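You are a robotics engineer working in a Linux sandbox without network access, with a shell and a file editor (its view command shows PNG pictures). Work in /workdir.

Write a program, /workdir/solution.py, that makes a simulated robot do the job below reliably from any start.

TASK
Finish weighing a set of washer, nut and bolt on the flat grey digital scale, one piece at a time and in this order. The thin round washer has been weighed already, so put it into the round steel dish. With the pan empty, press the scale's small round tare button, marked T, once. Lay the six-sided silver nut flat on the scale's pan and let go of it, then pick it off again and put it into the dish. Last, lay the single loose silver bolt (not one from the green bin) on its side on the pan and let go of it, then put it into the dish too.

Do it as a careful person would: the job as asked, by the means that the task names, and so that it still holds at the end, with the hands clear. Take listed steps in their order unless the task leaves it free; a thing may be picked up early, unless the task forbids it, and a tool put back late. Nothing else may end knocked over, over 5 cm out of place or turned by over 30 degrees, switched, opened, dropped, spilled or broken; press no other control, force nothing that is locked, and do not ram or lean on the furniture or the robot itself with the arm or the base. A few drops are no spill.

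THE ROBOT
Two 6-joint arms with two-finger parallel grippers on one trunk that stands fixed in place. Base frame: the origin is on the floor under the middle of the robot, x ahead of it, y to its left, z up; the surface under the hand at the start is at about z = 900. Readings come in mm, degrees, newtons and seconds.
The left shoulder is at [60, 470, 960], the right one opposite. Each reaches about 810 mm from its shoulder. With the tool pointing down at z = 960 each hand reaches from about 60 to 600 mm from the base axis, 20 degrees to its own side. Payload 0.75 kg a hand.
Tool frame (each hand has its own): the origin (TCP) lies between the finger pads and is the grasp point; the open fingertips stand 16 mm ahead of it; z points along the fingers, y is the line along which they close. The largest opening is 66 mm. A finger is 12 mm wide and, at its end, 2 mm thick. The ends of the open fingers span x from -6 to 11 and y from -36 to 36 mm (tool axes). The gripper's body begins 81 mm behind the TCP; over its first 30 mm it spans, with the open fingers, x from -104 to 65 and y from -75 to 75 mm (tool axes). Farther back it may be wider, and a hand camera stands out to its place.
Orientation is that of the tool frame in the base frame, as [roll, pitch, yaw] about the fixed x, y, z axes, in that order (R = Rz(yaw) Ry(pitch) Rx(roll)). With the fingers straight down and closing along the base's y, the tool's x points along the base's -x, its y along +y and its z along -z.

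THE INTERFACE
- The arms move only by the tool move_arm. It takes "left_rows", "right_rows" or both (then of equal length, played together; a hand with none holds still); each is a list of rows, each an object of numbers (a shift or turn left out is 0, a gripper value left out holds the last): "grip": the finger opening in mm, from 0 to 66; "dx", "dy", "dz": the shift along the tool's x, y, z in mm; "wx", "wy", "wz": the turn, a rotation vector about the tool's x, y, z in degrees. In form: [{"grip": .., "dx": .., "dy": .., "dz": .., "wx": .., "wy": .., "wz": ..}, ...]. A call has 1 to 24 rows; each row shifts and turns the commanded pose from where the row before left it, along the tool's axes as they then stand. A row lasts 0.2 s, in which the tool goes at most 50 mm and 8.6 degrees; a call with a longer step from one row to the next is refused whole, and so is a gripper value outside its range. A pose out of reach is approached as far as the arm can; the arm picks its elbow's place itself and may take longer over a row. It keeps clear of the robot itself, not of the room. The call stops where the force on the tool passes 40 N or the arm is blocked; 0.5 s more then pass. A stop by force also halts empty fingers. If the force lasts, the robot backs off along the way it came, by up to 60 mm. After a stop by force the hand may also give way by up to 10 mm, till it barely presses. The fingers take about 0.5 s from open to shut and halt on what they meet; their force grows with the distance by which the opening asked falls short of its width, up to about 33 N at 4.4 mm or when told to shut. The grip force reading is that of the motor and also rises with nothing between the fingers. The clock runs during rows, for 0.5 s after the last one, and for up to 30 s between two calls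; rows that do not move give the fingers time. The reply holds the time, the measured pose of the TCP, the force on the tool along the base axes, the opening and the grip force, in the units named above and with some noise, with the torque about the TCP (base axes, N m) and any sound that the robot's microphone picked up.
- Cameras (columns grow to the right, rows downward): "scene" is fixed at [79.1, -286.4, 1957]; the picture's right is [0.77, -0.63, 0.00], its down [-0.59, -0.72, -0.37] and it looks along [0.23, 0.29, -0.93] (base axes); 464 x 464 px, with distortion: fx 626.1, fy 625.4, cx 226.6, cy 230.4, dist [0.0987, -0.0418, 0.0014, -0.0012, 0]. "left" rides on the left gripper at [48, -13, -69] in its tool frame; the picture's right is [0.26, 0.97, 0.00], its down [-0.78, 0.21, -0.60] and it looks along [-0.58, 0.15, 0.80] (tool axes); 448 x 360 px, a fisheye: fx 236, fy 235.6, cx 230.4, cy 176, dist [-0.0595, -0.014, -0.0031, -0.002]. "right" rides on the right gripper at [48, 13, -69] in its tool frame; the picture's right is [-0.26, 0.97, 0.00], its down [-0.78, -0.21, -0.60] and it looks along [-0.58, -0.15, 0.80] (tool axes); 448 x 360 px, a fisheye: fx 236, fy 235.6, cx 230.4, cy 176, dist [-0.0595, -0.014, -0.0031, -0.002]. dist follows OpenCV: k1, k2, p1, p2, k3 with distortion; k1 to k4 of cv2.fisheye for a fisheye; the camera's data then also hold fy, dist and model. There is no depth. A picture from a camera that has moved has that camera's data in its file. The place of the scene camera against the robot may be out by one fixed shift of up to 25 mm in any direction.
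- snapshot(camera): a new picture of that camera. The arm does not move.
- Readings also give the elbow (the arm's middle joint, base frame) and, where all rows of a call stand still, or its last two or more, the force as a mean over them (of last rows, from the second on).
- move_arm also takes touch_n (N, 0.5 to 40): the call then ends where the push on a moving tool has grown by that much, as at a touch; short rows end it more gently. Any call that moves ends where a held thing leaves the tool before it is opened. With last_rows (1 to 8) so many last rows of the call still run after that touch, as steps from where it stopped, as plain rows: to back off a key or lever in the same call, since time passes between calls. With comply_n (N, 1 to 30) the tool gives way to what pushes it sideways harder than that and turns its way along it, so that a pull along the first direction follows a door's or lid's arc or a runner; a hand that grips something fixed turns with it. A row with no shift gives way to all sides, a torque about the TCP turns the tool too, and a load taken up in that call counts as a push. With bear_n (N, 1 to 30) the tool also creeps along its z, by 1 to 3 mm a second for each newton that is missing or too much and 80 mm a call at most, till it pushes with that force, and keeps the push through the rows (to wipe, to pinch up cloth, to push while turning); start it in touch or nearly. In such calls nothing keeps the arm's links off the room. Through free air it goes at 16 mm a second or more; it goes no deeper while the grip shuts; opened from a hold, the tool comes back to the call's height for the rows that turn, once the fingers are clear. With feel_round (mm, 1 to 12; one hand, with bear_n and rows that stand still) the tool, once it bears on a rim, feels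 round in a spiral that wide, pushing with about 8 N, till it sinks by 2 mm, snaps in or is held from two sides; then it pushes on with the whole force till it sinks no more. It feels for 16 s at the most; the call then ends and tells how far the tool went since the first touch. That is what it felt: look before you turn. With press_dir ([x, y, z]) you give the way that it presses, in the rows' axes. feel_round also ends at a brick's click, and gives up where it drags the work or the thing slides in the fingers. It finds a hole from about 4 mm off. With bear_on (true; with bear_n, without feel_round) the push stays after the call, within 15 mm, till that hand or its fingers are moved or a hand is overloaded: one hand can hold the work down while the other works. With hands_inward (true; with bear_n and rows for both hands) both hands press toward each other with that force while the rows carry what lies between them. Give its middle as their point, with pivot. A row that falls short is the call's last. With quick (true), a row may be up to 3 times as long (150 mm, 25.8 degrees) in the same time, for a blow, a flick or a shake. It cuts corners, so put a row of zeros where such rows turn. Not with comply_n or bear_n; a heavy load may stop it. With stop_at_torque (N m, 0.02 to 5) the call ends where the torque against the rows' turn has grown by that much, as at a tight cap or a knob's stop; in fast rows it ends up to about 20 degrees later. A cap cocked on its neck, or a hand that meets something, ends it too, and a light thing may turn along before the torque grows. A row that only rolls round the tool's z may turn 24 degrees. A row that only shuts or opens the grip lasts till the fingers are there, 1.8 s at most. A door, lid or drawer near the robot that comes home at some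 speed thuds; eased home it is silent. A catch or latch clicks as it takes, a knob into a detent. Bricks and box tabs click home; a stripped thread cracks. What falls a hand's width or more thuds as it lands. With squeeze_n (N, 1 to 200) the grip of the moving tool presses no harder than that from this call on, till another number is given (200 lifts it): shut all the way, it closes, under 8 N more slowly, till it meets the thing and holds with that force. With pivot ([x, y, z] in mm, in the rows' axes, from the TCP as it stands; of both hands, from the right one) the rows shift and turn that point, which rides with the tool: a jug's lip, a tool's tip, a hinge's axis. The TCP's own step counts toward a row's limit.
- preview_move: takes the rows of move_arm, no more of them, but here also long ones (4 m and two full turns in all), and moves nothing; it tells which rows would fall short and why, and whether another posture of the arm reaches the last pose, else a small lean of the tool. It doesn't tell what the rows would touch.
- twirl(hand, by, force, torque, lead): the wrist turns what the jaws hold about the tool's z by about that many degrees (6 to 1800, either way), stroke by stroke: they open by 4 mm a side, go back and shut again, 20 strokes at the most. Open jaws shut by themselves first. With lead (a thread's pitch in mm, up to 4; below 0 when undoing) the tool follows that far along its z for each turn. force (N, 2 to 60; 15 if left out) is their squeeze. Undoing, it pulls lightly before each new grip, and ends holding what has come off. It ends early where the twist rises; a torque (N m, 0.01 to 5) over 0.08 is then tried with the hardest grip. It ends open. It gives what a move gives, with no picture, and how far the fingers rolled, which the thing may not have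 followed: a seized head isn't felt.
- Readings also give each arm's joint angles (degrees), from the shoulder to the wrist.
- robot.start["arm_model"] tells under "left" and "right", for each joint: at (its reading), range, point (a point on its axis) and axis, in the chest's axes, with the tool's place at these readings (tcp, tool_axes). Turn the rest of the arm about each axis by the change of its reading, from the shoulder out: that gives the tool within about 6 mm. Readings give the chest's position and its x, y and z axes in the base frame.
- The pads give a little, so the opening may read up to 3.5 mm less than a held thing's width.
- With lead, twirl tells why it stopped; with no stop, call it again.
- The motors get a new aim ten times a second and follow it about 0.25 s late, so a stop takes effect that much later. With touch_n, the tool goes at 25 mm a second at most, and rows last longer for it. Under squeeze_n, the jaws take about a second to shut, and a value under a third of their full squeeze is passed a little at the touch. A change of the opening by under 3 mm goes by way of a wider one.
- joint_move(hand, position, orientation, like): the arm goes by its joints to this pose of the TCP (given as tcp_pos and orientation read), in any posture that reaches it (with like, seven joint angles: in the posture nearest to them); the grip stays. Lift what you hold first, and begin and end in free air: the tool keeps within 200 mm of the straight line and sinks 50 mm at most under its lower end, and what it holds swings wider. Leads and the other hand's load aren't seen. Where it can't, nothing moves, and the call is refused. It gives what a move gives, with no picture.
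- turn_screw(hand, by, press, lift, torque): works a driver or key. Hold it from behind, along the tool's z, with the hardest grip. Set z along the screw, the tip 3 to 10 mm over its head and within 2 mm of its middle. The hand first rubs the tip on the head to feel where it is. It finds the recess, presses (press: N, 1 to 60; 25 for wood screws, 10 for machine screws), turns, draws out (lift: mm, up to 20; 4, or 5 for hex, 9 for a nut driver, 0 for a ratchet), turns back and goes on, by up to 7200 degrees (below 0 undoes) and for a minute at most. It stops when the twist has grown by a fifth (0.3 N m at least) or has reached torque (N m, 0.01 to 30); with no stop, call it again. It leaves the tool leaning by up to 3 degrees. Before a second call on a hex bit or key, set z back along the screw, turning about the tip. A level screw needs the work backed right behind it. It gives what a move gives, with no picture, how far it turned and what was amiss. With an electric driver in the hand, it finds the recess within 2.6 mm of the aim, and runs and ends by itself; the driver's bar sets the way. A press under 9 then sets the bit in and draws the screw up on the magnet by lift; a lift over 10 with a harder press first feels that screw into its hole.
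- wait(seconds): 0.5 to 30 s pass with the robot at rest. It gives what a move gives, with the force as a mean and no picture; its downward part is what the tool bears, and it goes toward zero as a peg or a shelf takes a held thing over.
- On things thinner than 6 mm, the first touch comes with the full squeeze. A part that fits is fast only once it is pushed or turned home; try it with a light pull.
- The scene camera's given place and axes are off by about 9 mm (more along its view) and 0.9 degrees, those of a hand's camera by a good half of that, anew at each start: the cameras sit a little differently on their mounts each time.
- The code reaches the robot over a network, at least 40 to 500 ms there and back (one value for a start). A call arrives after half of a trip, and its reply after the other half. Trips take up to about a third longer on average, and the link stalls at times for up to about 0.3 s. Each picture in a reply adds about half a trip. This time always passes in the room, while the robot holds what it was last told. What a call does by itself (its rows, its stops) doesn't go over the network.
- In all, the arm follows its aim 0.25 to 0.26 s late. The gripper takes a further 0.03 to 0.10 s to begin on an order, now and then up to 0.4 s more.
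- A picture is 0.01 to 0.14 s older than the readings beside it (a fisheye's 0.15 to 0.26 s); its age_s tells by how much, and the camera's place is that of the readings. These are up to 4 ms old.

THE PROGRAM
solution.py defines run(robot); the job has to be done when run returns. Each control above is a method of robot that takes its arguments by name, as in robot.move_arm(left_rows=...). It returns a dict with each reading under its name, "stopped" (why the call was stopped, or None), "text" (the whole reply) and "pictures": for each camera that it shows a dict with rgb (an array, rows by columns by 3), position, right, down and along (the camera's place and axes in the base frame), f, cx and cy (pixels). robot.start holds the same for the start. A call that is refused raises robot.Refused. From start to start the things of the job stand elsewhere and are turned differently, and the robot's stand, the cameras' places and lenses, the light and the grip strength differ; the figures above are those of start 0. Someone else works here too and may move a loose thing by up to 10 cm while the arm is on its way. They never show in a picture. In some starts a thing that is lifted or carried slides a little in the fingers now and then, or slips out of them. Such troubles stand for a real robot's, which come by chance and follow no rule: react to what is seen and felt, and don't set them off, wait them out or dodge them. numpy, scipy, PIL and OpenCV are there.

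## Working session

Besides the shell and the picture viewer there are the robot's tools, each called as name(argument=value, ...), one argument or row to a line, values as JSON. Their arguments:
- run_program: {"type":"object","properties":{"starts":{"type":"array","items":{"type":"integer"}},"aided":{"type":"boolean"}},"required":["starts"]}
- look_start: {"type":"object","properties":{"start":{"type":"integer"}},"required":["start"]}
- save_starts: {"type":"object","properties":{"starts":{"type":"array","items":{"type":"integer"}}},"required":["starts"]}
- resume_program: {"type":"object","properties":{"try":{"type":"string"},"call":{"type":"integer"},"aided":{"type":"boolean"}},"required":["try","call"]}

Start 0 reads:
time: 0.0
left_tcp_pos: [277.2, 85.3, 1115.4]
left_orientation: [179.4, -0.4, 179.9]
left_ft_force: [-0.6, 1.1, -1.4]
left_moment: [-0.02, 0.0, -0.02]
left_opening: 65.7
left_finger_force: 0.1
left_joint angles: [60.5, 20.2, 0.0, 51.5, 0.1, 109.0, 60.4]
left_elbow: [139.0, 332.7, 1219.7]
right_tcp_pos: [321.0, -726.5, 1103.2]
right_orientation: [178.5, -1.5, 180.0]
right_ft_force: [0.8, 0.2, 0.1]
right_moment: [-0.02, -0.01, 0.0]
right_opening: 66.1
right_finger_force: 0.1
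right_joint angles: [-44.5, 3.4, 0.0, 77.6, 0.0, 101.2, -44.5]
right_elbow: [114.4, -525.7, 1256.0]
chest position: [-0.0, 0.0, 959.8]
chest axes: [[1.0, 0.0, 0.0], [0.0, 1.0, 0.0], [0.0, 0.0, 1.0]]
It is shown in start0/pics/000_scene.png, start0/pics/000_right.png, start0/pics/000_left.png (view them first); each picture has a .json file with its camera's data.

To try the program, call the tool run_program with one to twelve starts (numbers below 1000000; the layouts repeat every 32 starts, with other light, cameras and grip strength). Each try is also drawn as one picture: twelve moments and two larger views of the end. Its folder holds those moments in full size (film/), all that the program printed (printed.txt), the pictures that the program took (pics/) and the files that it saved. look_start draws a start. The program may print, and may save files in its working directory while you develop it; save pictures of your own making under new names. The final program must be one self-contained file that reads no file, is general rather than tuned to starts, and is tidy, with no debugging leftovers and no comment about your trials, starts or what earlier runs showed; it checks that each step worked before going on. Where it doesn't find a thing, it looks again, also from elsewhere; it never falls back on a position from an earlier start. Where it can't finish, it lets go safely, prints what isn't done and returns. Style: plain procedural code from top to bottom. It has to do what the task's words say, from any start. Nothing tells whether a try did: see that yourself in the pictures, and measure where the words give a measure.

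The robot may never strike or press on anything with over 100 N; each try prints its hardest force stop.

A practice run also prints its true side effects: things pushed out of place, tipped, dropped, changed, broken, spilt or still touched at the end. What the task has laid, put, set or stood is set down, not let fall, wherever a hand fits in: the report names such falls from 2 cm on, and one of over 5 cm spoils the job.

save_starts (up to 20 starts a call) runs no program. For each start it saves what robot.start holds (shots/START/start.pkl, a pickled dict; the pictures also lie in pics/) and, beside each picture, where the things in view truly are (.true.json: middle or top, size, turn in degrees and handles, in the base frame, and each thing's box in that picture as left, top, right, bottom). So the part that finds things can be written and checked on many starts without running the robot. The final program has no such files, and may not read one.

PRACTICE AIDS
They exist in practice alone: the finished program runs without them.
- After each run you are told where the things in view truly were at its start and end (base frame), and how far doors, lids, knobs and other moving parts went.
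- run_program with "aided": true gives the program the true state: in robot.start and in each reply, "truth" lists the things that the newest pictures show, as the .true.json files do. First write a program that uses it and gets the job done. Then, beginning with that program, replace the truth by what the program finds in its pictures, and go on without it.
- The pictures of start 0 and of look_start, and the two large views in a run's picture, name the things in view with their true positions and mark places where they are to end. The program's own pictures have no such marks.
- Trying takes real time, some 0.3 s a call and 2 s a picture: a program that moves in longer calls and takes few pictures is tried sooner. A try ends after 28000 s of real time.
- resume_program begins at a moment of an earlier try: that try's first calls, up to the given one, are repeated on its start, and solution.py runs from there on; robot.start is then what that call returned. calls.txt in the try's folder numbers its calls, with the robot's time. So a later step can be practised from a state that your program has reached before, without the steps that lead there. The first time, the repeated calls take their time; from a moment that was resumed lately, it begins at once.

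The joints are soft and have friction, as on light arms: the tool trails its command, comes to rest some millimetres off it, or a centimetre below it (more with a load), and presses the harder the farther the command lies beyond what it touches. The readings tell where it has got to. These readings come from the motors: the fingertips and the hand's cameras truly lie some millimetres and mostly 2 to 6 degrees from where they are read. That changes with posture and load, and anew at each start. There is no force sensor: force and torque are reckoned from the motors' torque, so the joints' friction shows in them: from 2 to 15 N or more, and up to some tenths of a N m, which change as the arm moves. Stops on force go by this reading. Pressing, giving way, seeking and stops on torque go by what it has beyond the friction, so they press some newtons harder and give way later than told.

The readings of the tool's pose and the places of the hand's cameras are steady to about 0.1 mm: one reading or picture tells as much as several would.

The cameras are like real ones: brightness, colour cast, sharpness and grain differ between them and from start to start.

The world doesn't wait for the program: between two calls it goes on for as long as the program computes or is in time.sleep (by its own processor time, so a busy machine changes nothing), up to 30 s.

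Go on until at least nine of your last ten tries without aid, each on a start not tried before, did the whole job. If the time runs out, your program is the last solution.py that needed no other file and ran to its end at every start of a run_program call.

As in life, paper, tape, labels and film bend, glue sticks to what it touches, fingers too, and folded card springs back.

```bash
cd /workdir; ls -laR . | head -50; cat start0/pics/*.json; nproc; free -g; python3 -V; pip list 2>/dev/null
```

```text
.:
total 16
drwxr-xr-x  4 agent agent 4096 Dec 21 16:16 .
drwxr-xr-x 22 root  root  4096 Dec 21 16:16 ..
drwxr-xr-x  2 agent agent 4096 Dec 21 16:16 pics
drwxr-xr-x  3 agent agent 4096 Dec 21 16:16 start0

./pics:
total 8
drwxr-xr-x 2 agent agent 4096 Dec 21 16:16 .
drwxr-xr-x 4 agent agent 4096 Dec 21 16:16 ..

./start0:
total 12
drwxr-xr-x 3 agent agent 4096 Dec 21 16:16 .
drwxr-xr-x 4 agent agent 4096 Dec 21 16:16 ..
drwxr-xr-x 2 agent agent 4096 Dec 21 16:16 pics

./start0/pics:
total 712
drwxr-xr-x 2 agent agent   4096 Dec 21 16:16 .
drwxr-xr-x 3 agent agent   4096 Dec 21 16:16 ..
-rw-r--r-- 1 agent agent    269 Jan  1  1970 000_left.json
-rw-r--r-- 1 agent agent 217786 Jan  1  1970 000_left.png
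-rw-r--r-- 1 agent agent    274 Jan  1  1970 000_right.json
-rw-r--r-- 1 agent agent 193446 Jan  1  1970 000_right.png
-rw-r--r-- 1 agent agent    275 Jan  1  1970 000_scene.json
-rw-r--r-- 1 agent agent 289614 Jan  1  1970 000_scene.png
{"position": [230.4, 71.4, 1185.0], "right": [-0.2545, 0.967, 0.012], "down": [0.7806, 0.1981, 0.5928], "along": [0.571, 0.1603, -0.8052], "f": 236.0, "cx": 230.4, "cy": 176.0, "fy": 235.6, "dist": [-0.0595, -0.014, -0.0031, -0.002], "model": "fisheye", "age_s": 0.241}{"position": [274.9, -716.6, 1173.6], "right": [0.2567, 0.9663, 0.0188], "down": [0.7919, -0.2214, 0.569], "along": [0.5541, -0.1312, -0.8221], "f": 236.0, "cx": 230.4, "cy": 176.0, "fy": 235.6, "dist": [-0.0595, -0.014, -0.0031, -0.002], "model": "fisheye", "age_s": 0.182}{"position": [79.1, -286.4, 1957.0], "right": [0.7741, -0.6331, 0.0], "down": [-0.5885, -0.7195, -0.3689], "along": [0.2335, 0.2855, -0.9295], "f": 626.1, "cx": 226.6, "cy": 230.4, "fy": 625.4, "dist": [0.0987, -0.0418, 0.0014, -0.0012, 0], "model": "radial", "age_s": 0.044}2
               total        used        free      shared  buff/cache   available
Mem:               3           0           3           0           0           3
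Swap:              0           0           0
Python 3.13.15
```

View /workdir/start0/pics/000_scene.png

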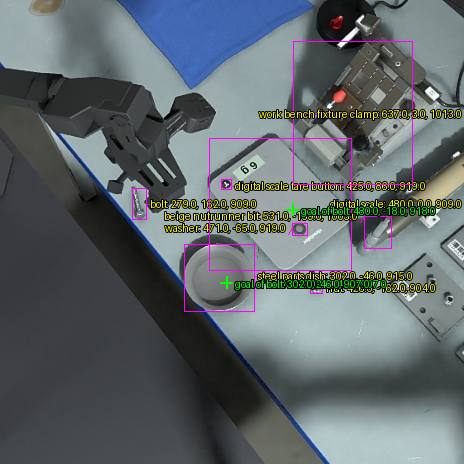

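View /workdir/start0/pics/000_left.png

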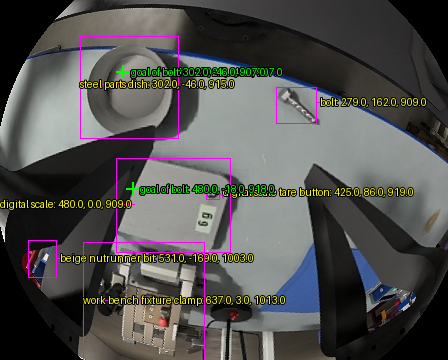

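View /workdir/start0/pics/000_right.png

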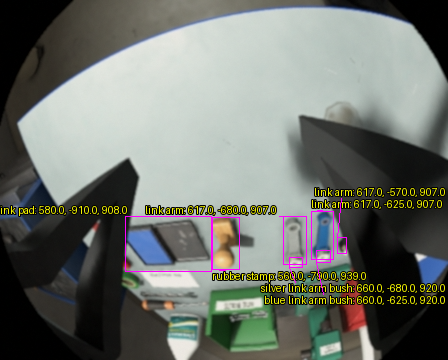

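save_starts(
  starts=[0,1,2,3,4,5,6,7,8,9,10,11,12,13,14,15],
)

```text
shots/0: start.pkl, pics/000_scene.true.json, pics/000_right.true.json, pics/000_left.true.json
shots/1: start.pkl, pics/000_scene.true.json, pics/000_right.true.json, pics/000_left.true.json
shots/2: start.pkl, pics/000_scene.true.json, pics/000_right.true.json, pics/000_left.true.json
shots/3: start.pkl, pics/000_scene.true.json, pics/000_right.true.json, pics/000_left.true.json
shots/4: start.pkl, pics/000_scene.true.json, pics/000_right.true.json, pics/000_left.true.json
shots/5: start.pkl, pics/000_scene.true.json, pics/000_right.true.json, pics/000_left.true.json
shots/6: start.pkl, pics/000_scene.true.json, pics/000_right.true.json, pics/000_left.true.json
shots/7: start.pkl, pics/000_scene.true.json, pics/000_right.true.json, pics/000_left.true.json
shots/8: start.pkl, pics/000_scene.true.json, pics/000_right.true.json, pics/000_left.true.json
shots/9: start.pkl, pics/000_scene.true.json, pics/000_right.true.json, pics/000_left.true.json
shots/10: start.pkl, pics/000_scene.true.json, pics/000_right.true.json, pics/000_left.true.json
shots/11: start.pkl, pics/000_scene.true.json, pics/000_right.true.json, pics/000_left.true.json
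shots/12: start.pkl, pics/000_scene.true.json, pics/000_right.true.json, pics/000_left.true.json
shots/13: start.pkl, pics/000_scene.true.json, pics/000_right.true.json, pics/000_left.true.json
shots/14: start.pkl, pics/000_scene.true.json, pics/000_right.true.json, pics/000_left.true.json
shots/15: start.pkl, pics/000_scene.true.json, pics/000_right.true.json, pics/000_left.true.json
```

```bash
cd /workdir; ls -R shots | head -40; ls pics | head; python3 -c "
import numpy, scipy, cv2, PIL; print(numpy.__version__, scipy.__version__, cv2.__version__, PIL.__version__)"; python3 -c "import matplotlib" ; python3 -c "import torch"; python3 -c "import sklearn"; which gcc g++ cc
```

```text
shots:
0
1
10
11
12
13
14
15
2
3
4
5
6
7
8
9

shots/0:
pics
start.pkl

shots/0/pics:
000_left.json
000_left.png
000_left.true.json
000_right.json
000_right.png
000_right.true.json
000_scene.json
000_scene.png
000_scene.true.json

shots/1:
pics
start.pkl

shots/1/pics:
000_left.json
000_left.png
2.3.5 1.16.1 4.12.0 12.3.0Traceback (most recent call last):
  File "<string>", line 1, in <module>
    import matplotlib
ModuleNotFoundError: No module named 'matplotlib'
Traceback (most recent call last):
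  File "<string>", line 1, in <module>
    import torch
ModuleNotFoundError: No module named 'torch'
Traceback (most recent call last):
  File "<string>", line 1, in <module>
    import sklearn
ModuleNotFoundError: No module named 'sklearn'
which: no gcc in (/usr/local/sbin:/usr/local/bin:/usr/sbin:/usr/bin:/sbin:/bin)
which: no g++ in (/usr/local/sbin:/usr/local/bin:/usr/sbin:/usr/bin:/sbin:/bin)
which: no cc in (/usr/local/sbin:/usr/local/bin:/usr/sbin:/usr/bin:/sbin:/bin)
```

```bash
cd /workdir; cat shots/0/pics/000_scene.true.json; echo; cat shots/0/pics/000_left.true.json; echo; python3 -c "
import pickle
d=pickle.load(open('shots/0/start.pkl','rb'))
for k,v in d.items():
    if k=='pictures':
        for c,p in v.items(): print(c,{a:(b if a!='rgb' else b.shape) for a,b in p.items()})
    else: print(k,':',v)
"
```

```text
{"time_s": 0.0, "things": [{"name": "washer", "centre": [471.0, -65.0, 919.0], "size": [24.0, 24.0, 3.0], "yaw": -98.0, "tilt": 0, "foot_top_z": [918.0, 921.0], "box": [292, 223, 307, 235]}, {"name": "steel parts dish", "centre": [302.0, -46.0, 915.0], "size": [120.0, 117.0, 29.0], "yaw": -177.0, "tilt": 0, "foot_top_z": [900.0, 929.0], "box": [184, 244, 254, 311]}, {"name": "digital scale tare button", "centre": [425.0, 86.0, 919.0], "handles": [[425.0, 86.0, 921.0]], "moves": "slides", "axis": [0.0, 0.0, -1.0], "now": -0.0, "shut_open": [0.0, 2.0], "box": [221, 179, 231, 189]}, {"name": "nut", "centre": [426.0, -162.0, 904.0], "size": [19.0, 16.0, 8.0], "yaw": 138.0, "tilt": 0, "foot_top_z": [900.0, 908.0], "box": [310, 282, 322, 293]}, {"name": "digital scale pan", "top": [480.0, -18.0, 918.0], "size": [146.0, 140.0], "yaw": 180.0}, {"name": "bolt", "centre": [279.0, 162.0, 909.0], "size": [58.0, 20.0, 17.0], "yaw": 65.0, "tilt": 0, "foot_top_z":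 [900.0, 917.0], "box": [132, 188, 146, 219]}, {"name": "digital scale", "centre": [480.0, 0.0, 909.0], "size": [170.0, 220.0, 18.0], "yaw": 180.0, "tilt": 0, "foot_top_z": [900.0, 918.0], "box": [209, 138, 351, 270]}, {"name": "rubber stamp", "centre": [560.0, -790.0, 939.0], "size": [62.0, 32.0, 78.0], "yaw": 0.0, "tilt": 0, "foot_top_z": [900.0, 978.0], "handles": [[560.0, -790.0, 961.0]]}, {"name": "link arm", "centre": [617.0, -680.0, 907.0], "size": [119.0, 32.0, 14.0], "yaw": 0.0, "tilt": 0, "foot_top_z": [900.0, 914.0]}, {"name": "link arm", "centre": [617.0, -625.0, 907.0], "size": [119.0, 32.0, 14.0], "yaw": 0.0, "tilt": 0, "foot_top_z": [900.0, 914.0]}, {"name": "beige nutrunner bit", "centre": [531.0, -169.0, 1003.0], "moves": "turns", "axis": [0.0, -0.05, 1.0], "pivot": [531.0, -166.0, 940.0], "now": 0.0, "shut_open": [0.0, 360.0], "box": [364, 216, 391, 248]}, {"name": "ink pad", "centre": [580.0, -910.0, 908.0], "size": [110.0, 144.0, 16.0], "yaw": 0.0, "tilt": 0, "foot_top_z": [900.0, 916.0]}, {"name": "work bench fixture clamp", "centre": [637.0, 3.0, 1013.0], "handles": [[607.0, -49.0, 1044.0]], "moves": "turns", "axis": [0.0, -1.0, 0.0], "pivot": [608.0, -53.0, 942.0], "now": 31.0, "shut_open": [0.0, 95.0], "box": [293, 41, 412, 184]}, {"name": "silver link arm bush", "centre": [660.0, -680.0, 920.0], "moves": "slides", "axis": [0.0, 0.0, -1.0], "now": 0.0, "shut_open": [0.0, 10.0]}, {"name": "link arm", "centre": [617.0, -570.0, 907.0], "size": [119.0, 32.0, 14.0], "yaw": 0.0, "tilt": 0, "foot_top_z": [900.0, 914.0]}, {"name": "blue link arm bush", "centre": [660.0, -625.0, 920.0], "moves": "slides", "axis": [0.0, 0.0, -1.0], "now": 0.0, "shut_open": [0.0, 10.0]}]}
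{"time_s": 0.0, "things": [{"name": "washer", "centre": [471.0, -65.0, 919.0], "size": [24.0, 24.0, 3.0], "yaw": -98.0, "tilt": 0, "foot_top_z": [918.0, 921.0]}, {"name": "steel parts dish", "centre": [302.0, -46.0, 915.0], "size": [120.0, 117.0, 29.0], "yaw": -177.0, "tilt": 0, "foot_top_z": [900.0, 929.0], "box": [80, 36, 178, 138]}, {"name": "digital scale tare button", "centre": [425.0, 86.0, 919.0], "handles": [[425.0, 86.0, 921.0]], "moves": "slides", "axis": [0.0, 0.0, -1.0], "now": -0.0, "shut_open": [0.0, 2.0], "box": [206, 187, 219, 199]}, {"name": "nut", "centre": [426.0, -162.0, 904.0], "size": [19.0, 16.0, 8.0], "yaw": 138.0, "tilt": 0, "foot_top_z": [900.0, 908.0]}, {"name": "digital scale pan", "top": [480.0, -18.0, 918.0], "size": [146.0, 140.0], "yaw": 180.0}, {"name": "bolt", "centre": [279.0, 162.0, 909.0], "size": [58.0, 20.0, 17.0], "yaw": 65.0, "tilt": 0, "foot_top_z": [900.0, 917.0], "box": [276, 87, 316, 123]}, {"name": "digital scale", "centre": [480.0, 0.0, 909.0], "size": [170.0, 220.0, 18.0], "yaw": 180.0, "tilt": 0, "foot_top_z": [900.0, 918.0], "box": [116, 158, 230, 252]}, {"name": "rubber stamp", "centre": [560.0, -790.0, 939.0], "size": [62.0, 32.0, 78.0], "yaw": 0.0, "tilt": 0, "foot_top_z": [900.0, 978.0], "handles": [[560.0, -790.0, 961.0]]}, {"name": "link arm", "centre": [617.0, -680.0, 907.0], "size": [119.0, 32.0, 14.0], "yaw": 0.0, "tilt": 0, "foot_top_z": [900.0, 914.0]}, {"name": "link arm", "centre": [617.0, -625.0, 907.0], "size": [119.0, 32.0, 14.0], "yaw": 0.0, "tilt": 0, "foot_top_z": [900.0, 914.0]}, {"name": "beige nutrunner bit", "centre": [531.0, -169.0, 1003.0], "moves": "turns", "axis": [0.0, -0.05, 1.0], "pivot": [531.0, -166.0, 940.0], "now": 0.0, "shut_open": [0.0, 360.0], "box": [28, 240, 56, 277]}, {"name": "ink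 pad", "centre": [580.0, -910.0, 908.0], "size": [110.0, 144.0, 16.0], "yaw": 0.0, "tilt": 0, "foot_top_z": [900.0, 916.0]}, {"name": "work bench fixture clamp", "centre": [637.0, 3.0, 1013.0], "handles": [[607.0, -49.0, 1044.0]], "moves": "turns", "axis": [0.0, -1.0, 0.0], "pivot": [608.0, -53.0, 942.0], "now": 31.0, "shut_open": [0.0, 95.0], "box": [83, 242, 204, 360]}, {"name": "silver link arm bush", "centre": [660.0, -680.0, 920.0], "moves": "slides", "axis": [0.0, 0.0, -1.0], "now": 0.0, "shut_open": [0.0, 10.0]}, {"name": "link arm", "centre": [617.0, -570.0, 907.0], "size": [119.0, 32.0, 14.0], "yaw": 0.0, "tilt": 0, "foot_top_z": [900.0, 914.0]}, {"name": "blue link arm bush", "centre": [660.0, -625.0, 920.0], "moves": "slides", "axis": [0.0, 0.0, -1.0], "now": 0.0, "shut_open": [0.0, 10.0]}]}
stopped : None
text : time: 0.0
left_tcp_pos: [277.2, 85.3, 1115.4]
left_orientation: [179.4, -0.4, 179.9]
left_ft_force: [-0.6, 1.1, -1.4]
left_moment: [-0.02, 0.0, -0.02]
left_opening: 65.7
left_finger_force: 0.1
left_joint angles: [60.5, 20.2, 0.0, 51.5, 0.1, 109.0, 60.4]
left_elbow: [139.0, 332.7, 1219.7]
right_tcp_pos: [321.0, -726.5, 1103.2]
right_orientation: [178.5, -1.5, 180.0]
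right_ft_force: [0.8, 0.2, 0.1]
right_moment: [-0.02, -0.01, 0.0]
right_opening: 66.1
right_finger_force: 0.1
right_joint angles: [-44.5, 3.4, 0.0, 77.6, 0.0, 101.2, -44.5]
right_elbow: [114.4, -525.7, 1256.0]
chest position: [-0.0, 0.0, 959.8]
chest axes: [[1.0, 0.0, 0.0], [0.0, 1.0, 0.0], [0.0, 0.0, 1.0]]
time : 0.0
left_tcp_pos : [277.2, 85.3, 1115.4]
left_orientation : [179.4, -0.4, 179.9]
left_ft_force : [-0.6, 1.1, -1.4]
left_moment : [-0.02, 0.0, -0.02]
left_opening : 65.7
left_finger_force : 0.1
left_joint angles : [60.5, 20.2, 0.0, 51.5, 0.1, 109.0, 60.4]
left_elbow : [139.0, 332.7, 1219.7]
right_tcp_pos : [321.0, -726.5, 1103.2]
right_orientation : [178.5, -1.5, 180.0]
right_ft_force : [0.8, 0.2, 0.1]
right_moment : [-0.02, -0.01, 0.0]
right_opening : 66.1
right_finger_force : 0.1
right_joint angles : [-44.5, 3.4, 0.0, 77.6, 0.0, 101.2, -44.5]
right_elbow : [114.4, -525.7, 1256.0]
chest position : [-0.0, 0.0, 959.8]
chest axes : [[1.0, 0.0, 0.0], [0.0, 1.0, 0.0], [0.0, 0.0, 1.0]]
scene {'position': array([  79.1, -286.4, 1957. ]), 'right': array([ 0.7741, -0.6331,  0.    ]), 'down': array([-0.5885, -0.7195, -0.3689]), 'along': array([ 0.2335,  0.2855, -0.9295]), 'f': 626.1, 'cx': 226.6, 'cy': 230.4, 'fy': 625.4, 'dist': array([ 0.0987, -0.0418,  0.0014, -0.0012,  0.    ]), 'model': 'radial', 'age_s': 0.044, 'rgb': (464, 464, 3)}
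right {'position': array([ 274.9, -716.6, 1173.6]), 'right': array([0.2567, 0.9663, 0.0188]), 'down': array([ 0.7919, -0.2214,  0.569 ]), 'along': array([ 0.5541, -0.1312, -0.8221]), 'f': 236.0, 'cx': 230.4, 'cy': 176.0, 'fy': 235.6, 'dist': array([-0.0595, -0.014 , -0.0031, -0.002 ]), 'model': 'fisheye', 'age_s': 0.182, 'rgb': (360, 448, 3)}
left {'position': array([ 230.4,   71.4, 1185. ]), 'right': array([-0.2545,  0.967 ,  0.012 ]), 'down': array([0.7806, 0.1981, 0.5928]), 'along': array([ 0.571 ,  0.1603, -0.8052]), 'f': 236.0, 'cx': 230.4, 'cy': 176.0, 'fy': 235.6, 'dist': array([-0.0595, -0.014 , -0.0031, -0.002 ]), 'model': 'fisheye', 'age_s': 0.241, 'rgb': (360, 448, 3)}
arm_model : {'left': {'at': [60.52, 20.21, 0.0, 51.52, 0.1, 108.96, 60.41], 'range': [[-175.0, 175.0], [-104.0, 70.0], [0.0, 0.0], [2.0, 178.0], [-175.0, 175.0], [-105.0, 126.0], [-175.0, 175.0]], 'point': [[60.0, 470.0, -48.1], [60.0, 470.0, 0.0], [60.0, 470.0, 0.0], [138.5, 331.1, 261.0], [232.0, 165.8, 323.7], [278.7, 83.2, 355.0], [278.0, 84.2, 250.3]], 'axis': [[0.0, 0.0, -1.0], [0.8705, 0.4922, 0.0], [0.0, 0.0, 0.0], [0.8705, 0.4922, 0.0], [-0.4674, 0.8266, -0.3135], [0.8708, 0.4917, -0.0017], [0.0074, -0.0097, 0.9999]], 'slides': [False, False, False, False, False, False, False], 'tcp': [277.3, 85.1, 155.3], 'tool_axes': [[-1.0, 0.0015, 0.0066], [0.0016, 1.0, 0.0097], [-0.0066, 0.0097, -0.9999]]}, 'right': {'at': [-44.5, 3.41, 0.0, 77.6, -0.04, 101.16, -44.52], 'range': [[-175.0, 175.0], [-104.0, 70.0], [0.0, 0.0], [2.0, 178.0], [-175.0, 175.0], [-105.0, 126.0], [-175.0, 175.0]], 'point': [[60.0, -470.0, -48.0], [60.0, -470.0, 0.0], [60.0, -470.0, 0.0], [115.1, -524.2, 295.9], [256.0, -662.6, 327.2], [326.5, -731.8, 342.8], [323.6, -729.1, 238.1]], 'axis': [[0.0, 0.0, 1.0], [0.7009, 0.7133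, 0.0], [0.0, 0.0, 0.0], [0.7009, 0.7133, 0.0], [0.7045, -0.6923, 0.1563], [0.7009, 0.7132, -0.0006], [-0.0274, 0.0261, -0.9993]], 'slides': [False, False, False, False, False, False, False], 'tcp': [321.1, -726.6, 143.2], 'tool_axes': [[-0.9996, 0.0002, 0.0267], [0.0009, 0.9997, 0.0261], [-0.0266, 0.0261, -0.9993]]}}
```

```bash
cd /workdir; mkdir -p tmp; python3 -c "
import cv2,numpy as np
for k in range(4):
    ims=[cv2.resize(cv2.imread(f'shots/{i}/pics/000_scene.png'),(696,696),interpolation=cv2.INTER_CUBIC) for i in range(4*k,4*k+4)]
    cv2.imwrite(f'tmp/m{k}.png',np.vstack([np.hstack(ims[:2]),np.hstack(ims[2:])]))
"
```

```text
(no output)
```

View /workdir/tmp/m0.png

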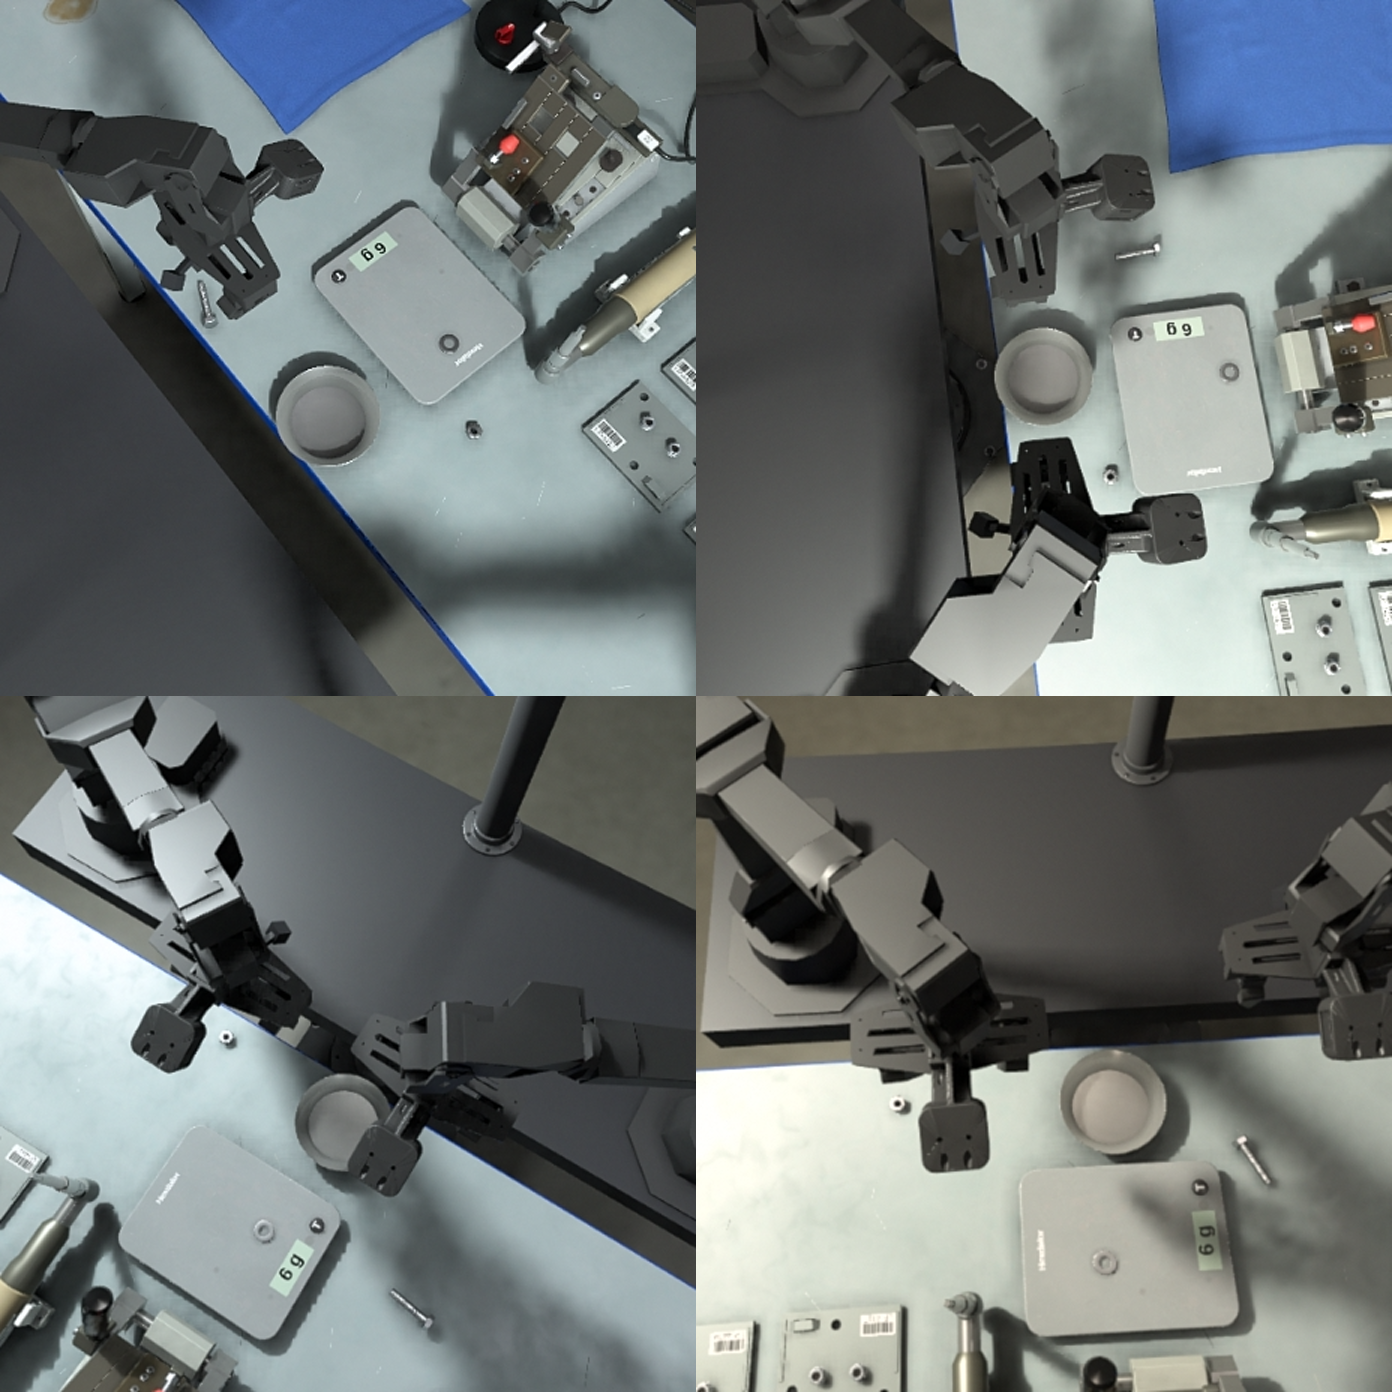

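View /workdir/tmp/m1.png

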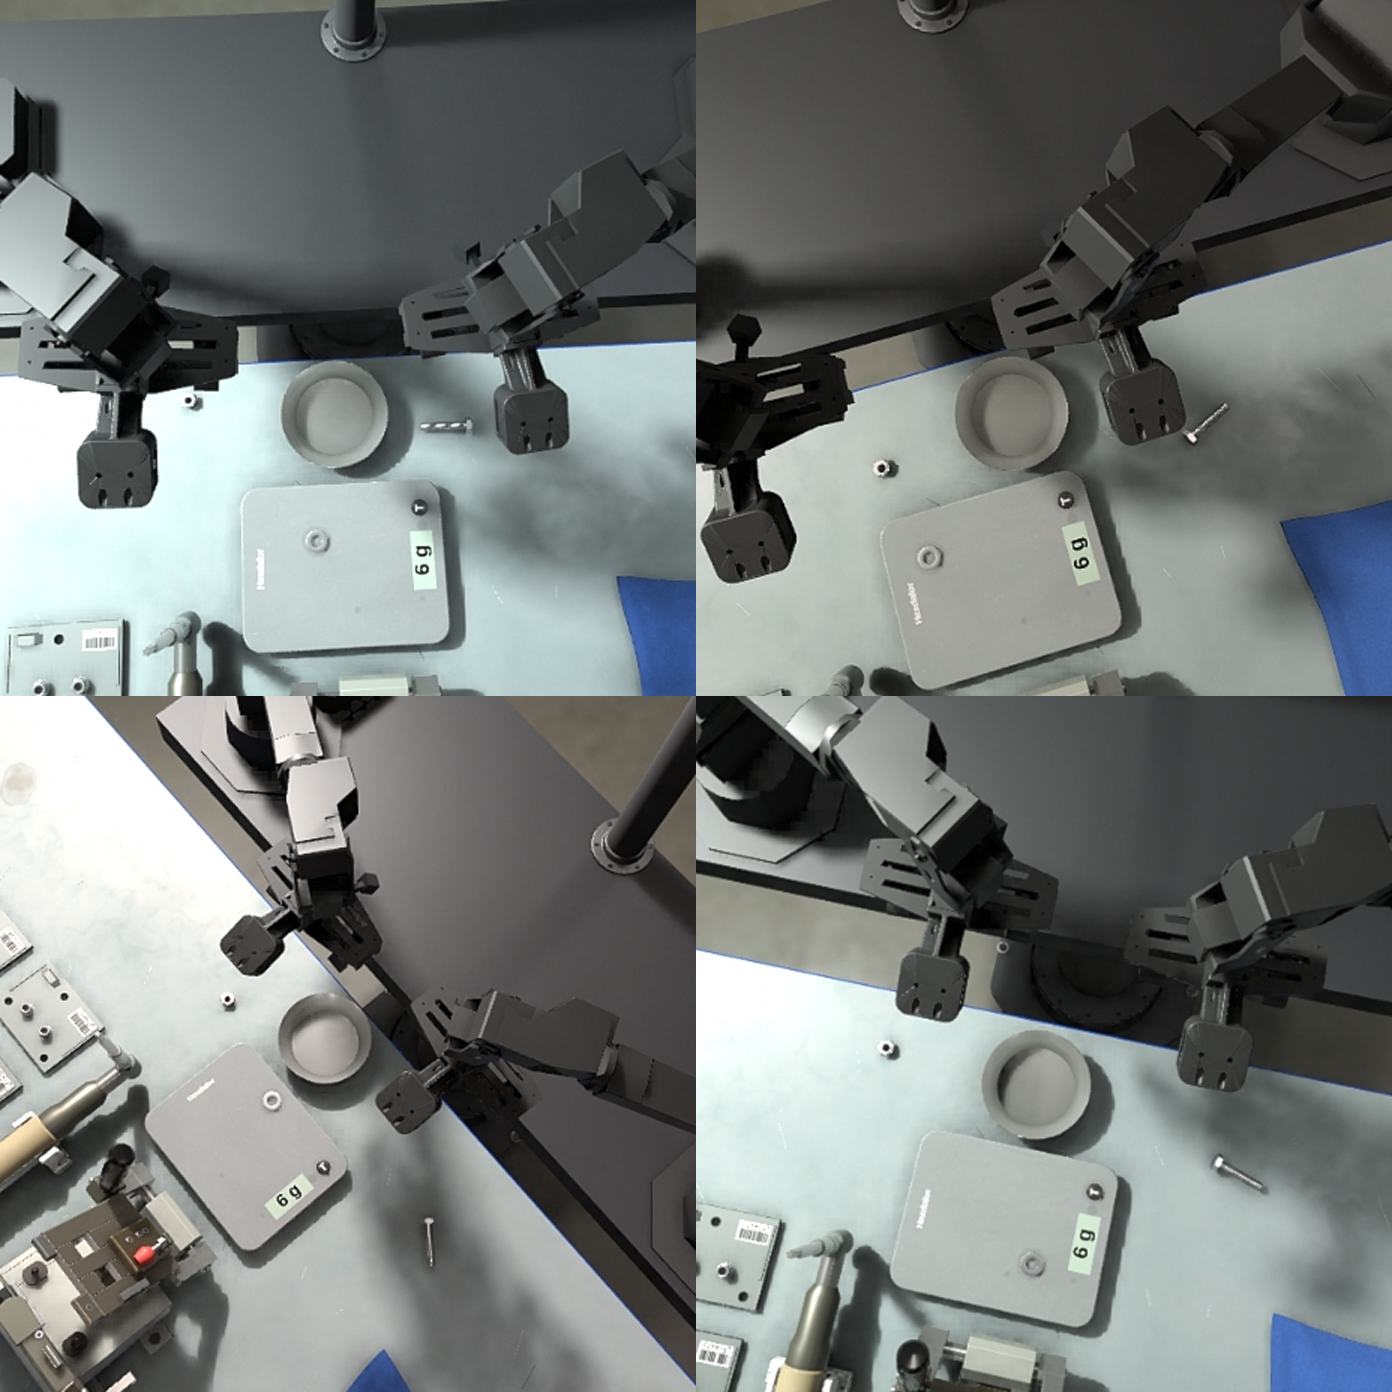

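View /workdir/tmp/m2.png

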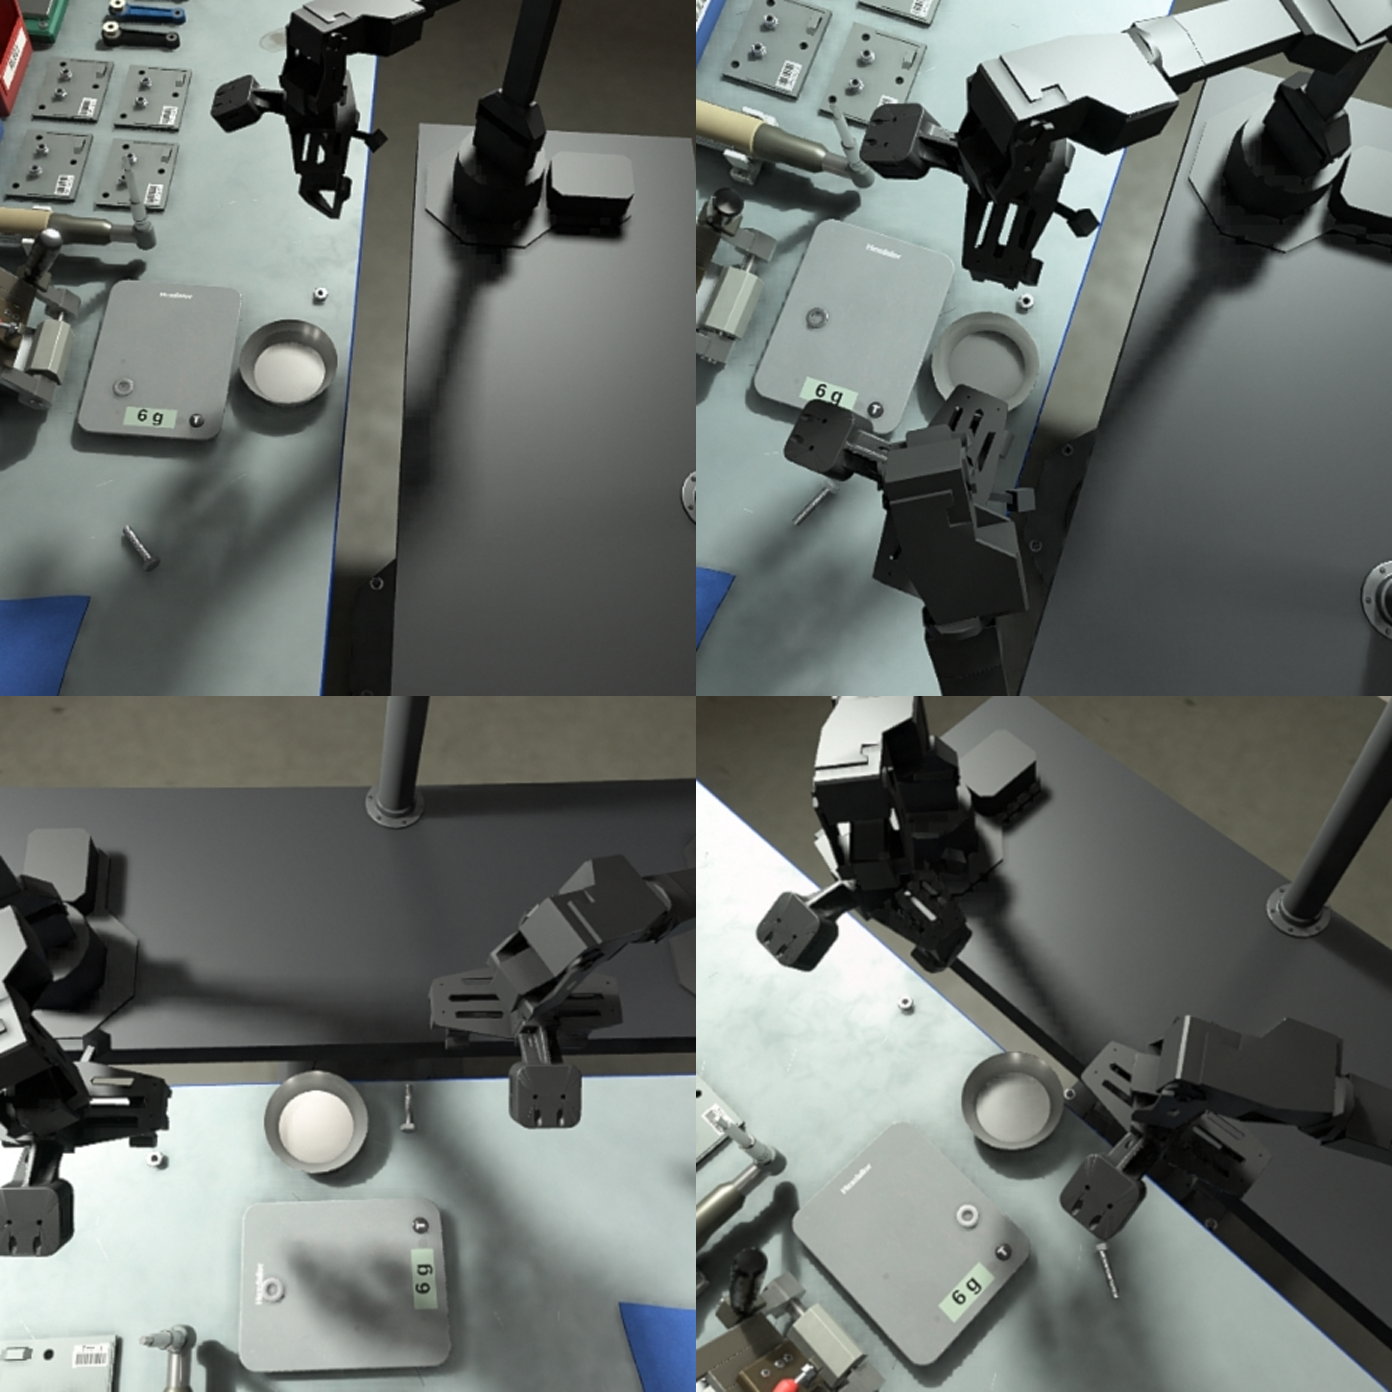

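```bash
cd /workdir; cat > tmp/tab.py <<'E'
import json,pickle,sys,glob,os
import numpy as np
ids=sorted(int(os.path.basename(p)) for p in glob.glob('shots/*'))
for i in ids:
    th={}
    for c in ['scene','left','right']:
        for t in json.load(open(f'shots/{i}/pics/000_{c}.true.json'))['things']: th.setdefault(t['name'],t)
    d=pickle.load(open(f'shots/{i}/start.pkl','rb'))
    f=lambda n:(' '.join('%4d'%v for v in th[n]['centre'])+(' y%4d'%th[n]['yaw'] if 'yaw' in th[n] else '')) if n in th else None
    print(i,'| W',f('washer'),'| D',f('steel parts dish'),'| S',f('digital scale'),'| T',f('digital scale tare button'),'| N',f('nut'),'| B',f('bolt'))
    print('      sizes',[th[n]['size'] for n in ['washer','steel parts dish','digital scale','nut','bolt']], 'bit',f('beige nutrunner bit'),'clamp',f('work bench fixture clamp'))
    p=d['pictures']
    print('      L',d['left_tcp_pos'],'R',d['right_tcp_pos'],'cam',p['scene']['position'],p['scene']['f'],p['scene']['rgb'].shape,p['left']['f'],p['left']['rgb'].shape,p['left']['model'], d['chest position'])
E
python3 tmp/tab.py
```

```text
0 | W  471  -65  919 y -98 | D  302  -46  915 y-177 | S  480    0  909 y 180 | T  425   86  919 | N  426 -162  904 y 138 | B  279  162  909 y  65
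      sizes [[24.0, 24.0, 3.0], [120.0, 117.0, 29.0], [170.0, 220.0, 18.0], [19.0, 16.0, 8.0], [58.0, 20.0, 17.0]] bit  531 -169 1003 clamp  637    3 1013
      L [277.2, 85.3, 1115.4] R [321.0, -726.5, 1103.2] cam [  79.1 -286.4 1957. ] 626.1 (464, 464, 3) 236.0 (360, 448, 3) fisheye [-0.0, 0.0, 959.8]
1 | W  532  -76  919 y -82 | D  305  -52  915 y  86 | S  480 -100  909 y-180 | T  425  -14  919 | N  370 -182  904 y -96 | B  446   93  909 y-179
      sizes [[24.0, 24.0, 3.0], [120.0, 117.0, 29.0], [170.0, 220.0, 18.0], [19.0, 16.0, 8.0], [58.0, 20.0, 17.0]] bit  531 -269 1003 clamp  637  -97 1013
      L [286.3, 51.1, 1114.6] R [283.7, -212.3, 1116.8] cam [ 280.7 -158.8 1783.4] 464.4 (464, 464, 3) 236.0 (360, 448, 3) fisheye [0.2, -0.1, 959.9]
2 | W  463   36  919 y -26 | D  304   49  915 y 171 | S  480    0  909 y 180 | T  425   86  919 | N  286 -140  904 y  32 | B  445  227  909 y -98
      sizes [[24.0, 24.0, 3.0], [120.0, 117.0, 29.0], [170.0, 220.0, 18.0], [19.0, 16.0, 8.0], [58.0, 20.0, 17.0]] bit  531 -169 1003 clamp  637    3 1013
      L [265.1, 118.6, 1115.0] R [276.2, -88.9, 1114.9] cam [ 443.8  100.4 1817.6] 489.9 (464, 464, 3) 236.0 (360, 448, 3) fisheye [0.0, 0.2, 959.9]
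3 | W  497 -124  919 y-134 | D  325 -100  915 y   0 | S  480 -100  909 y-180 | T  425  -14  919 | N  308 -344  904 y 110 | B  397   51  909 y  27
      sizes [[24.0, 24.0, 3.0], [120.0, 117.0, 29.0], [170.0, 220.0, 18.0], [19.0, 16.0, 8.0], [58.0, 20.0, 17.0]] bit  531 -269 1003 clamp  637  -97 1013
      L [284.9, 57.6, 1115.3] R [334.0, -252.1, 1116.4] cam [ 532.2 -177.4 1766.2] 517.8 (464, 464, 3) 236.0 (360, 448, 3) fisheye [0.2, 0.1, 960.0]
4 | W  455  -78  919 y-146 | D  318  -52  915 y  -2 | S  480  -50  909 y 180 | T  425   36  919 | N  292 -218  904 y-110 | B  336   74  909 y -92
      sizes [[24.0, 24.0, 3.0], [120.0, 117.0, 29.0], [170.0, 220.0, 18.0], [19.0, 16.0, 8.0], [58.0, 20.0, 17.0]] bit  531 -219 1003 clamp  637  -47 1013
      L [279.0, 81.3, 1114.6] R [294.7, -196.2, 1157.3] cam [ 425.9  -73.2 1792.7] 527.2 (464, 464, 3) 236.0 (360, 448, 3) fisheye [-0.1, -0.1, 959.9]
5 | W  442 -164  919 y  21 | D  323  -44  915 y -91 | S  480 -100  909 y 180 | T  425  -14  919 | N  340 -192  904 y  30 | B  389  154  909 y 114
      sizes [[24.0, 24.0, 3.0], [120.0, 117.0, 29.0], [170.0, 220.0, 18.0], [19.0, 16.0, 8.0], [58.0, 20.0, 17.0]] bit  531 -269 1003 clamp  637  -97 1013
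      L [285.7, 51.2, 1114.3] R [284.5, -211.9, 1116.6] cam [ 383.6  -46.8 1781.4] 537.2 (464, 464, 3) 236.0 (360, 448, 3) fisheye [0.2, -0.0, 960.0]
6 | W  421  -20  919 y 135 | D  318  -39  915 y 179 | S  480    0  909 y 180 | T  425   86  919 | N  379 -166  904 y  22 | B  383  238  909 y  51
      sizes [[24.0, 24.0, 3.0], [120.0, 117.0, 29.0], [170.0, 220.0, 18.0], [19.0, 16.0, 8.0], [58.0, 20.0, 17.0]] bit  531 -169 1003 clamp  637    3 1013
      L [260.0, 128.1, 1115.9] R [273.4, -96.9, 1115.4] cam [ 493.3  196.6 2110.8] 626.1 (464, 464, 3) 236.0 (360, 448, 3) fisheye [-0.0, 0.1, 959.8]
7 | W  562  -14  919 y  66 | D  375  -50  915 y   0 | S  530  -50  909 y-180 | T  475   36  919 | N  368 -224  904 y  95 | B  423  184  909 y  71
      sizes [[24.0, 24.0, 3.0], [120.0, 117.0, 29.0], [170.0, 220.0, 18.0], [19.0, 16.0, 8.0], [58.0, 20.0, 17.0]] bit  581 -219 1003 clamp  687  -47 1013
      L [276.7, 86.9, 1115.1] R [259.2, -130.2, 1116.0] cam [ 465.   -26.3 1808.4] 545.6 (464, 464, 3) 236.0 (360, 448, 3) fisheye [0.1, -0.1, 960.1]
8 | W  520  -51  919 y  71 | D  325 -100  915 y   0 | S  480 -100  909 y-180 | T  425  -14  919 | N  297 -217  904 y -47 | B  464  139  909 y -48
      sizes [[24.0, 24.0, 3.0], [120.0, 117.0, 29.0], [170.0, 220.0, 18.0], [19.0, 16.0, 8.0], [58.0, 20.0, 17.0]] bit  531 -269 1003 clamp  637  -97 1013
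      L [365.7, 670.9, 1102.4] R [283.9, -212.3, 1116.7] cam [ 236.6  498.3 1934.7] 626.1 (464, 464, 3) 236.0 (360, 448, 3) fisheye [0.1, -0.1, 959.9]
9 | W  524  -92  919 y  58 | D  325 -100  915 y   0 | S  480 -100  909 y-180 | T  425  -14  919 | N  306 -188  904 y 115 | B  455  101  909 y  63
      sizes [[24.0, 24.0, 3.0], [120.0, 117.0, 29.0], [170.0, 220.0, 18.0], [19.0, 16.0, 8.0], [58.0, 20.0, 17.0]] bit  531 -269 1003 clamp  637  -97 1013
      L [288.2, 38.8, 1114.8] R [306.4, -178.9, 1149.2] cam [ 249.    44.5 1784.4] 517.0 (464, 464, 3) 236.0 (360, 448, 3) fisheye [0.1, 0.1, 960.1]
10 | W  487 -176  919 y  93 | D  306 -127  915 y 101 | S  480 -100  909 y-180 | T  425  -14  919 | N  340 -312  904 y  12 | B  288  -16  909 y 175
      sizes [[24.0, 24.0, 3.0], [120.0, 117.0, 29.0], [170.0, 220.0, 18.0], [19.0, 16.0, 8.0], [58.0, 20.0, 17.0]] bit  531 -269 1003 clamp  637  -97 1013
      L [286.3, 49.4, 1114.8] R [363.4, -311.4, 1116.5] cam [ 550.3 -125.1 1759.2] 501.8 (464, 464, 3) 236.0 (360, 448, 3) fisheye [-0.2, -0.1, 960.0]
11 | W  425  -19  919 y  60 | D  296  -75  915 y  93 | S  480  -50  909 y 180 | T  425   36  919 | N  291 -268  904 y-141 | B  361  130  909 y  59
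      sizes [[24.0, 24.0, 3.0], [120.0, 117.0, 29.0], [170.0, 220.0, 18.0], [19.0, 16.0, 8.0], [58.0, 20.0, 17.0]] bit  531 -219 1003 clamp  637  -47 1013
      L [275.0, 92.7, 1115.2] R [296.7, -194.0, 1144.9] cam [ 493.6  142.9 1756.6] 508.6 (464, 464, 3) 236.0 (360, 448, 3) fisheye [0.0, -0.3, 960.0]
12 | W  470 -179  919 y -83 | D  375 -100  915 y   0 | S  530 -100  909 y 180 | T  475  -14  919 | N  315 -304  904 y-142 | B  359  -20  909 y 180
      sizes [[24.0, 24.0, 3.0], [120.0, 117.0, 29.0], [170.0, 220.0, 18.0], [19.0, 16.0, 8.0], [58.0, 20.0, 17.0]] bit  581 -269 1003 clamp  687  -97 1013
      L [286.9, 46.9, 1114.4] R [308.1, -282.8, 1159.5] cam [ 473.8  -75.3 1802.1] 489.9 (464, 464, 3) 236.0 (360, 448, 3) fisheye [-0.2, 0.0, 959.8]
13 | W  515 -127  919 y -15 | D  361    5  915 y -12 | S  530  -50  909 y 180 | T  475   36  919 | N  385 -226  904 y  79 | B  355  148  909 y  24
      sizes [[24.0, 24.0, 3.0], [120.0, 117.0, 29.0], [170.0, 220.0, 18.0], [19.0, 16.0, 8.0], [58.0, 20.0, 17.0]] bit  581 -219 1003 clamp  687  -47 1013
      L [269.8, 107.3, 1116.0] R [304.2, -181.6, 1116.1] cam [ 573.   -44.2 1758.3] 496.7 (464, 464, 3) 236.0 (360, 448, 3) fisheye [0.1, -0.1, 960.0]
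14 | W  467  -61  919 y 124 | D  311  -18  915 y -97 | S  480 -100  909 y-180 | T  425  -14  919 | N  291 -141  904 y  36 | B  387  156  909 y -64
      sizes [[24.0, 24.0, 3.0], [120.0, 117.0, 29.0], [170.0, 220.0, 18.0], [19.0, 16.0, 8.0], [58.0, 20.0, 17.0]] bit  531 -269 1003 clamp  637  -97 1013
      L [270.0, 105.8, 1115.1] R [311.4, -170.3, 1116.2] cam [ 482.1  -45.9 1776.2] 504.9 (464, 464, 3) 236.0 (360, 448, 3) fisheye [0.0, -0.0, 960.0]
15 | W  500  -20  919 y-116 | D  295   -4  915 y  91 | S  480    0  909 y-180 | T  425   86  919 | N  443 -167  904 y  -5 | B  362  236  909 y  40
      sizes [[24.0, 24.0, 3.0], [120.0, 117.0, 29.0], [170.0, 220.0, 18.0], [19.0, 16.0, 8.0], [58.0, 20.0, 17.0]] bit  531 -169 1003 clamp  637    3 1013
      L [259.2, 130.2, 1116.0] R [260.1, -128.5, 1115.8] cam [ 569.1  -26.7 1748.7] 498.1 (464, 464, 3) 236.0 (360, 448, 3) fisheye [-0.1, -0.1, 960.0]
```

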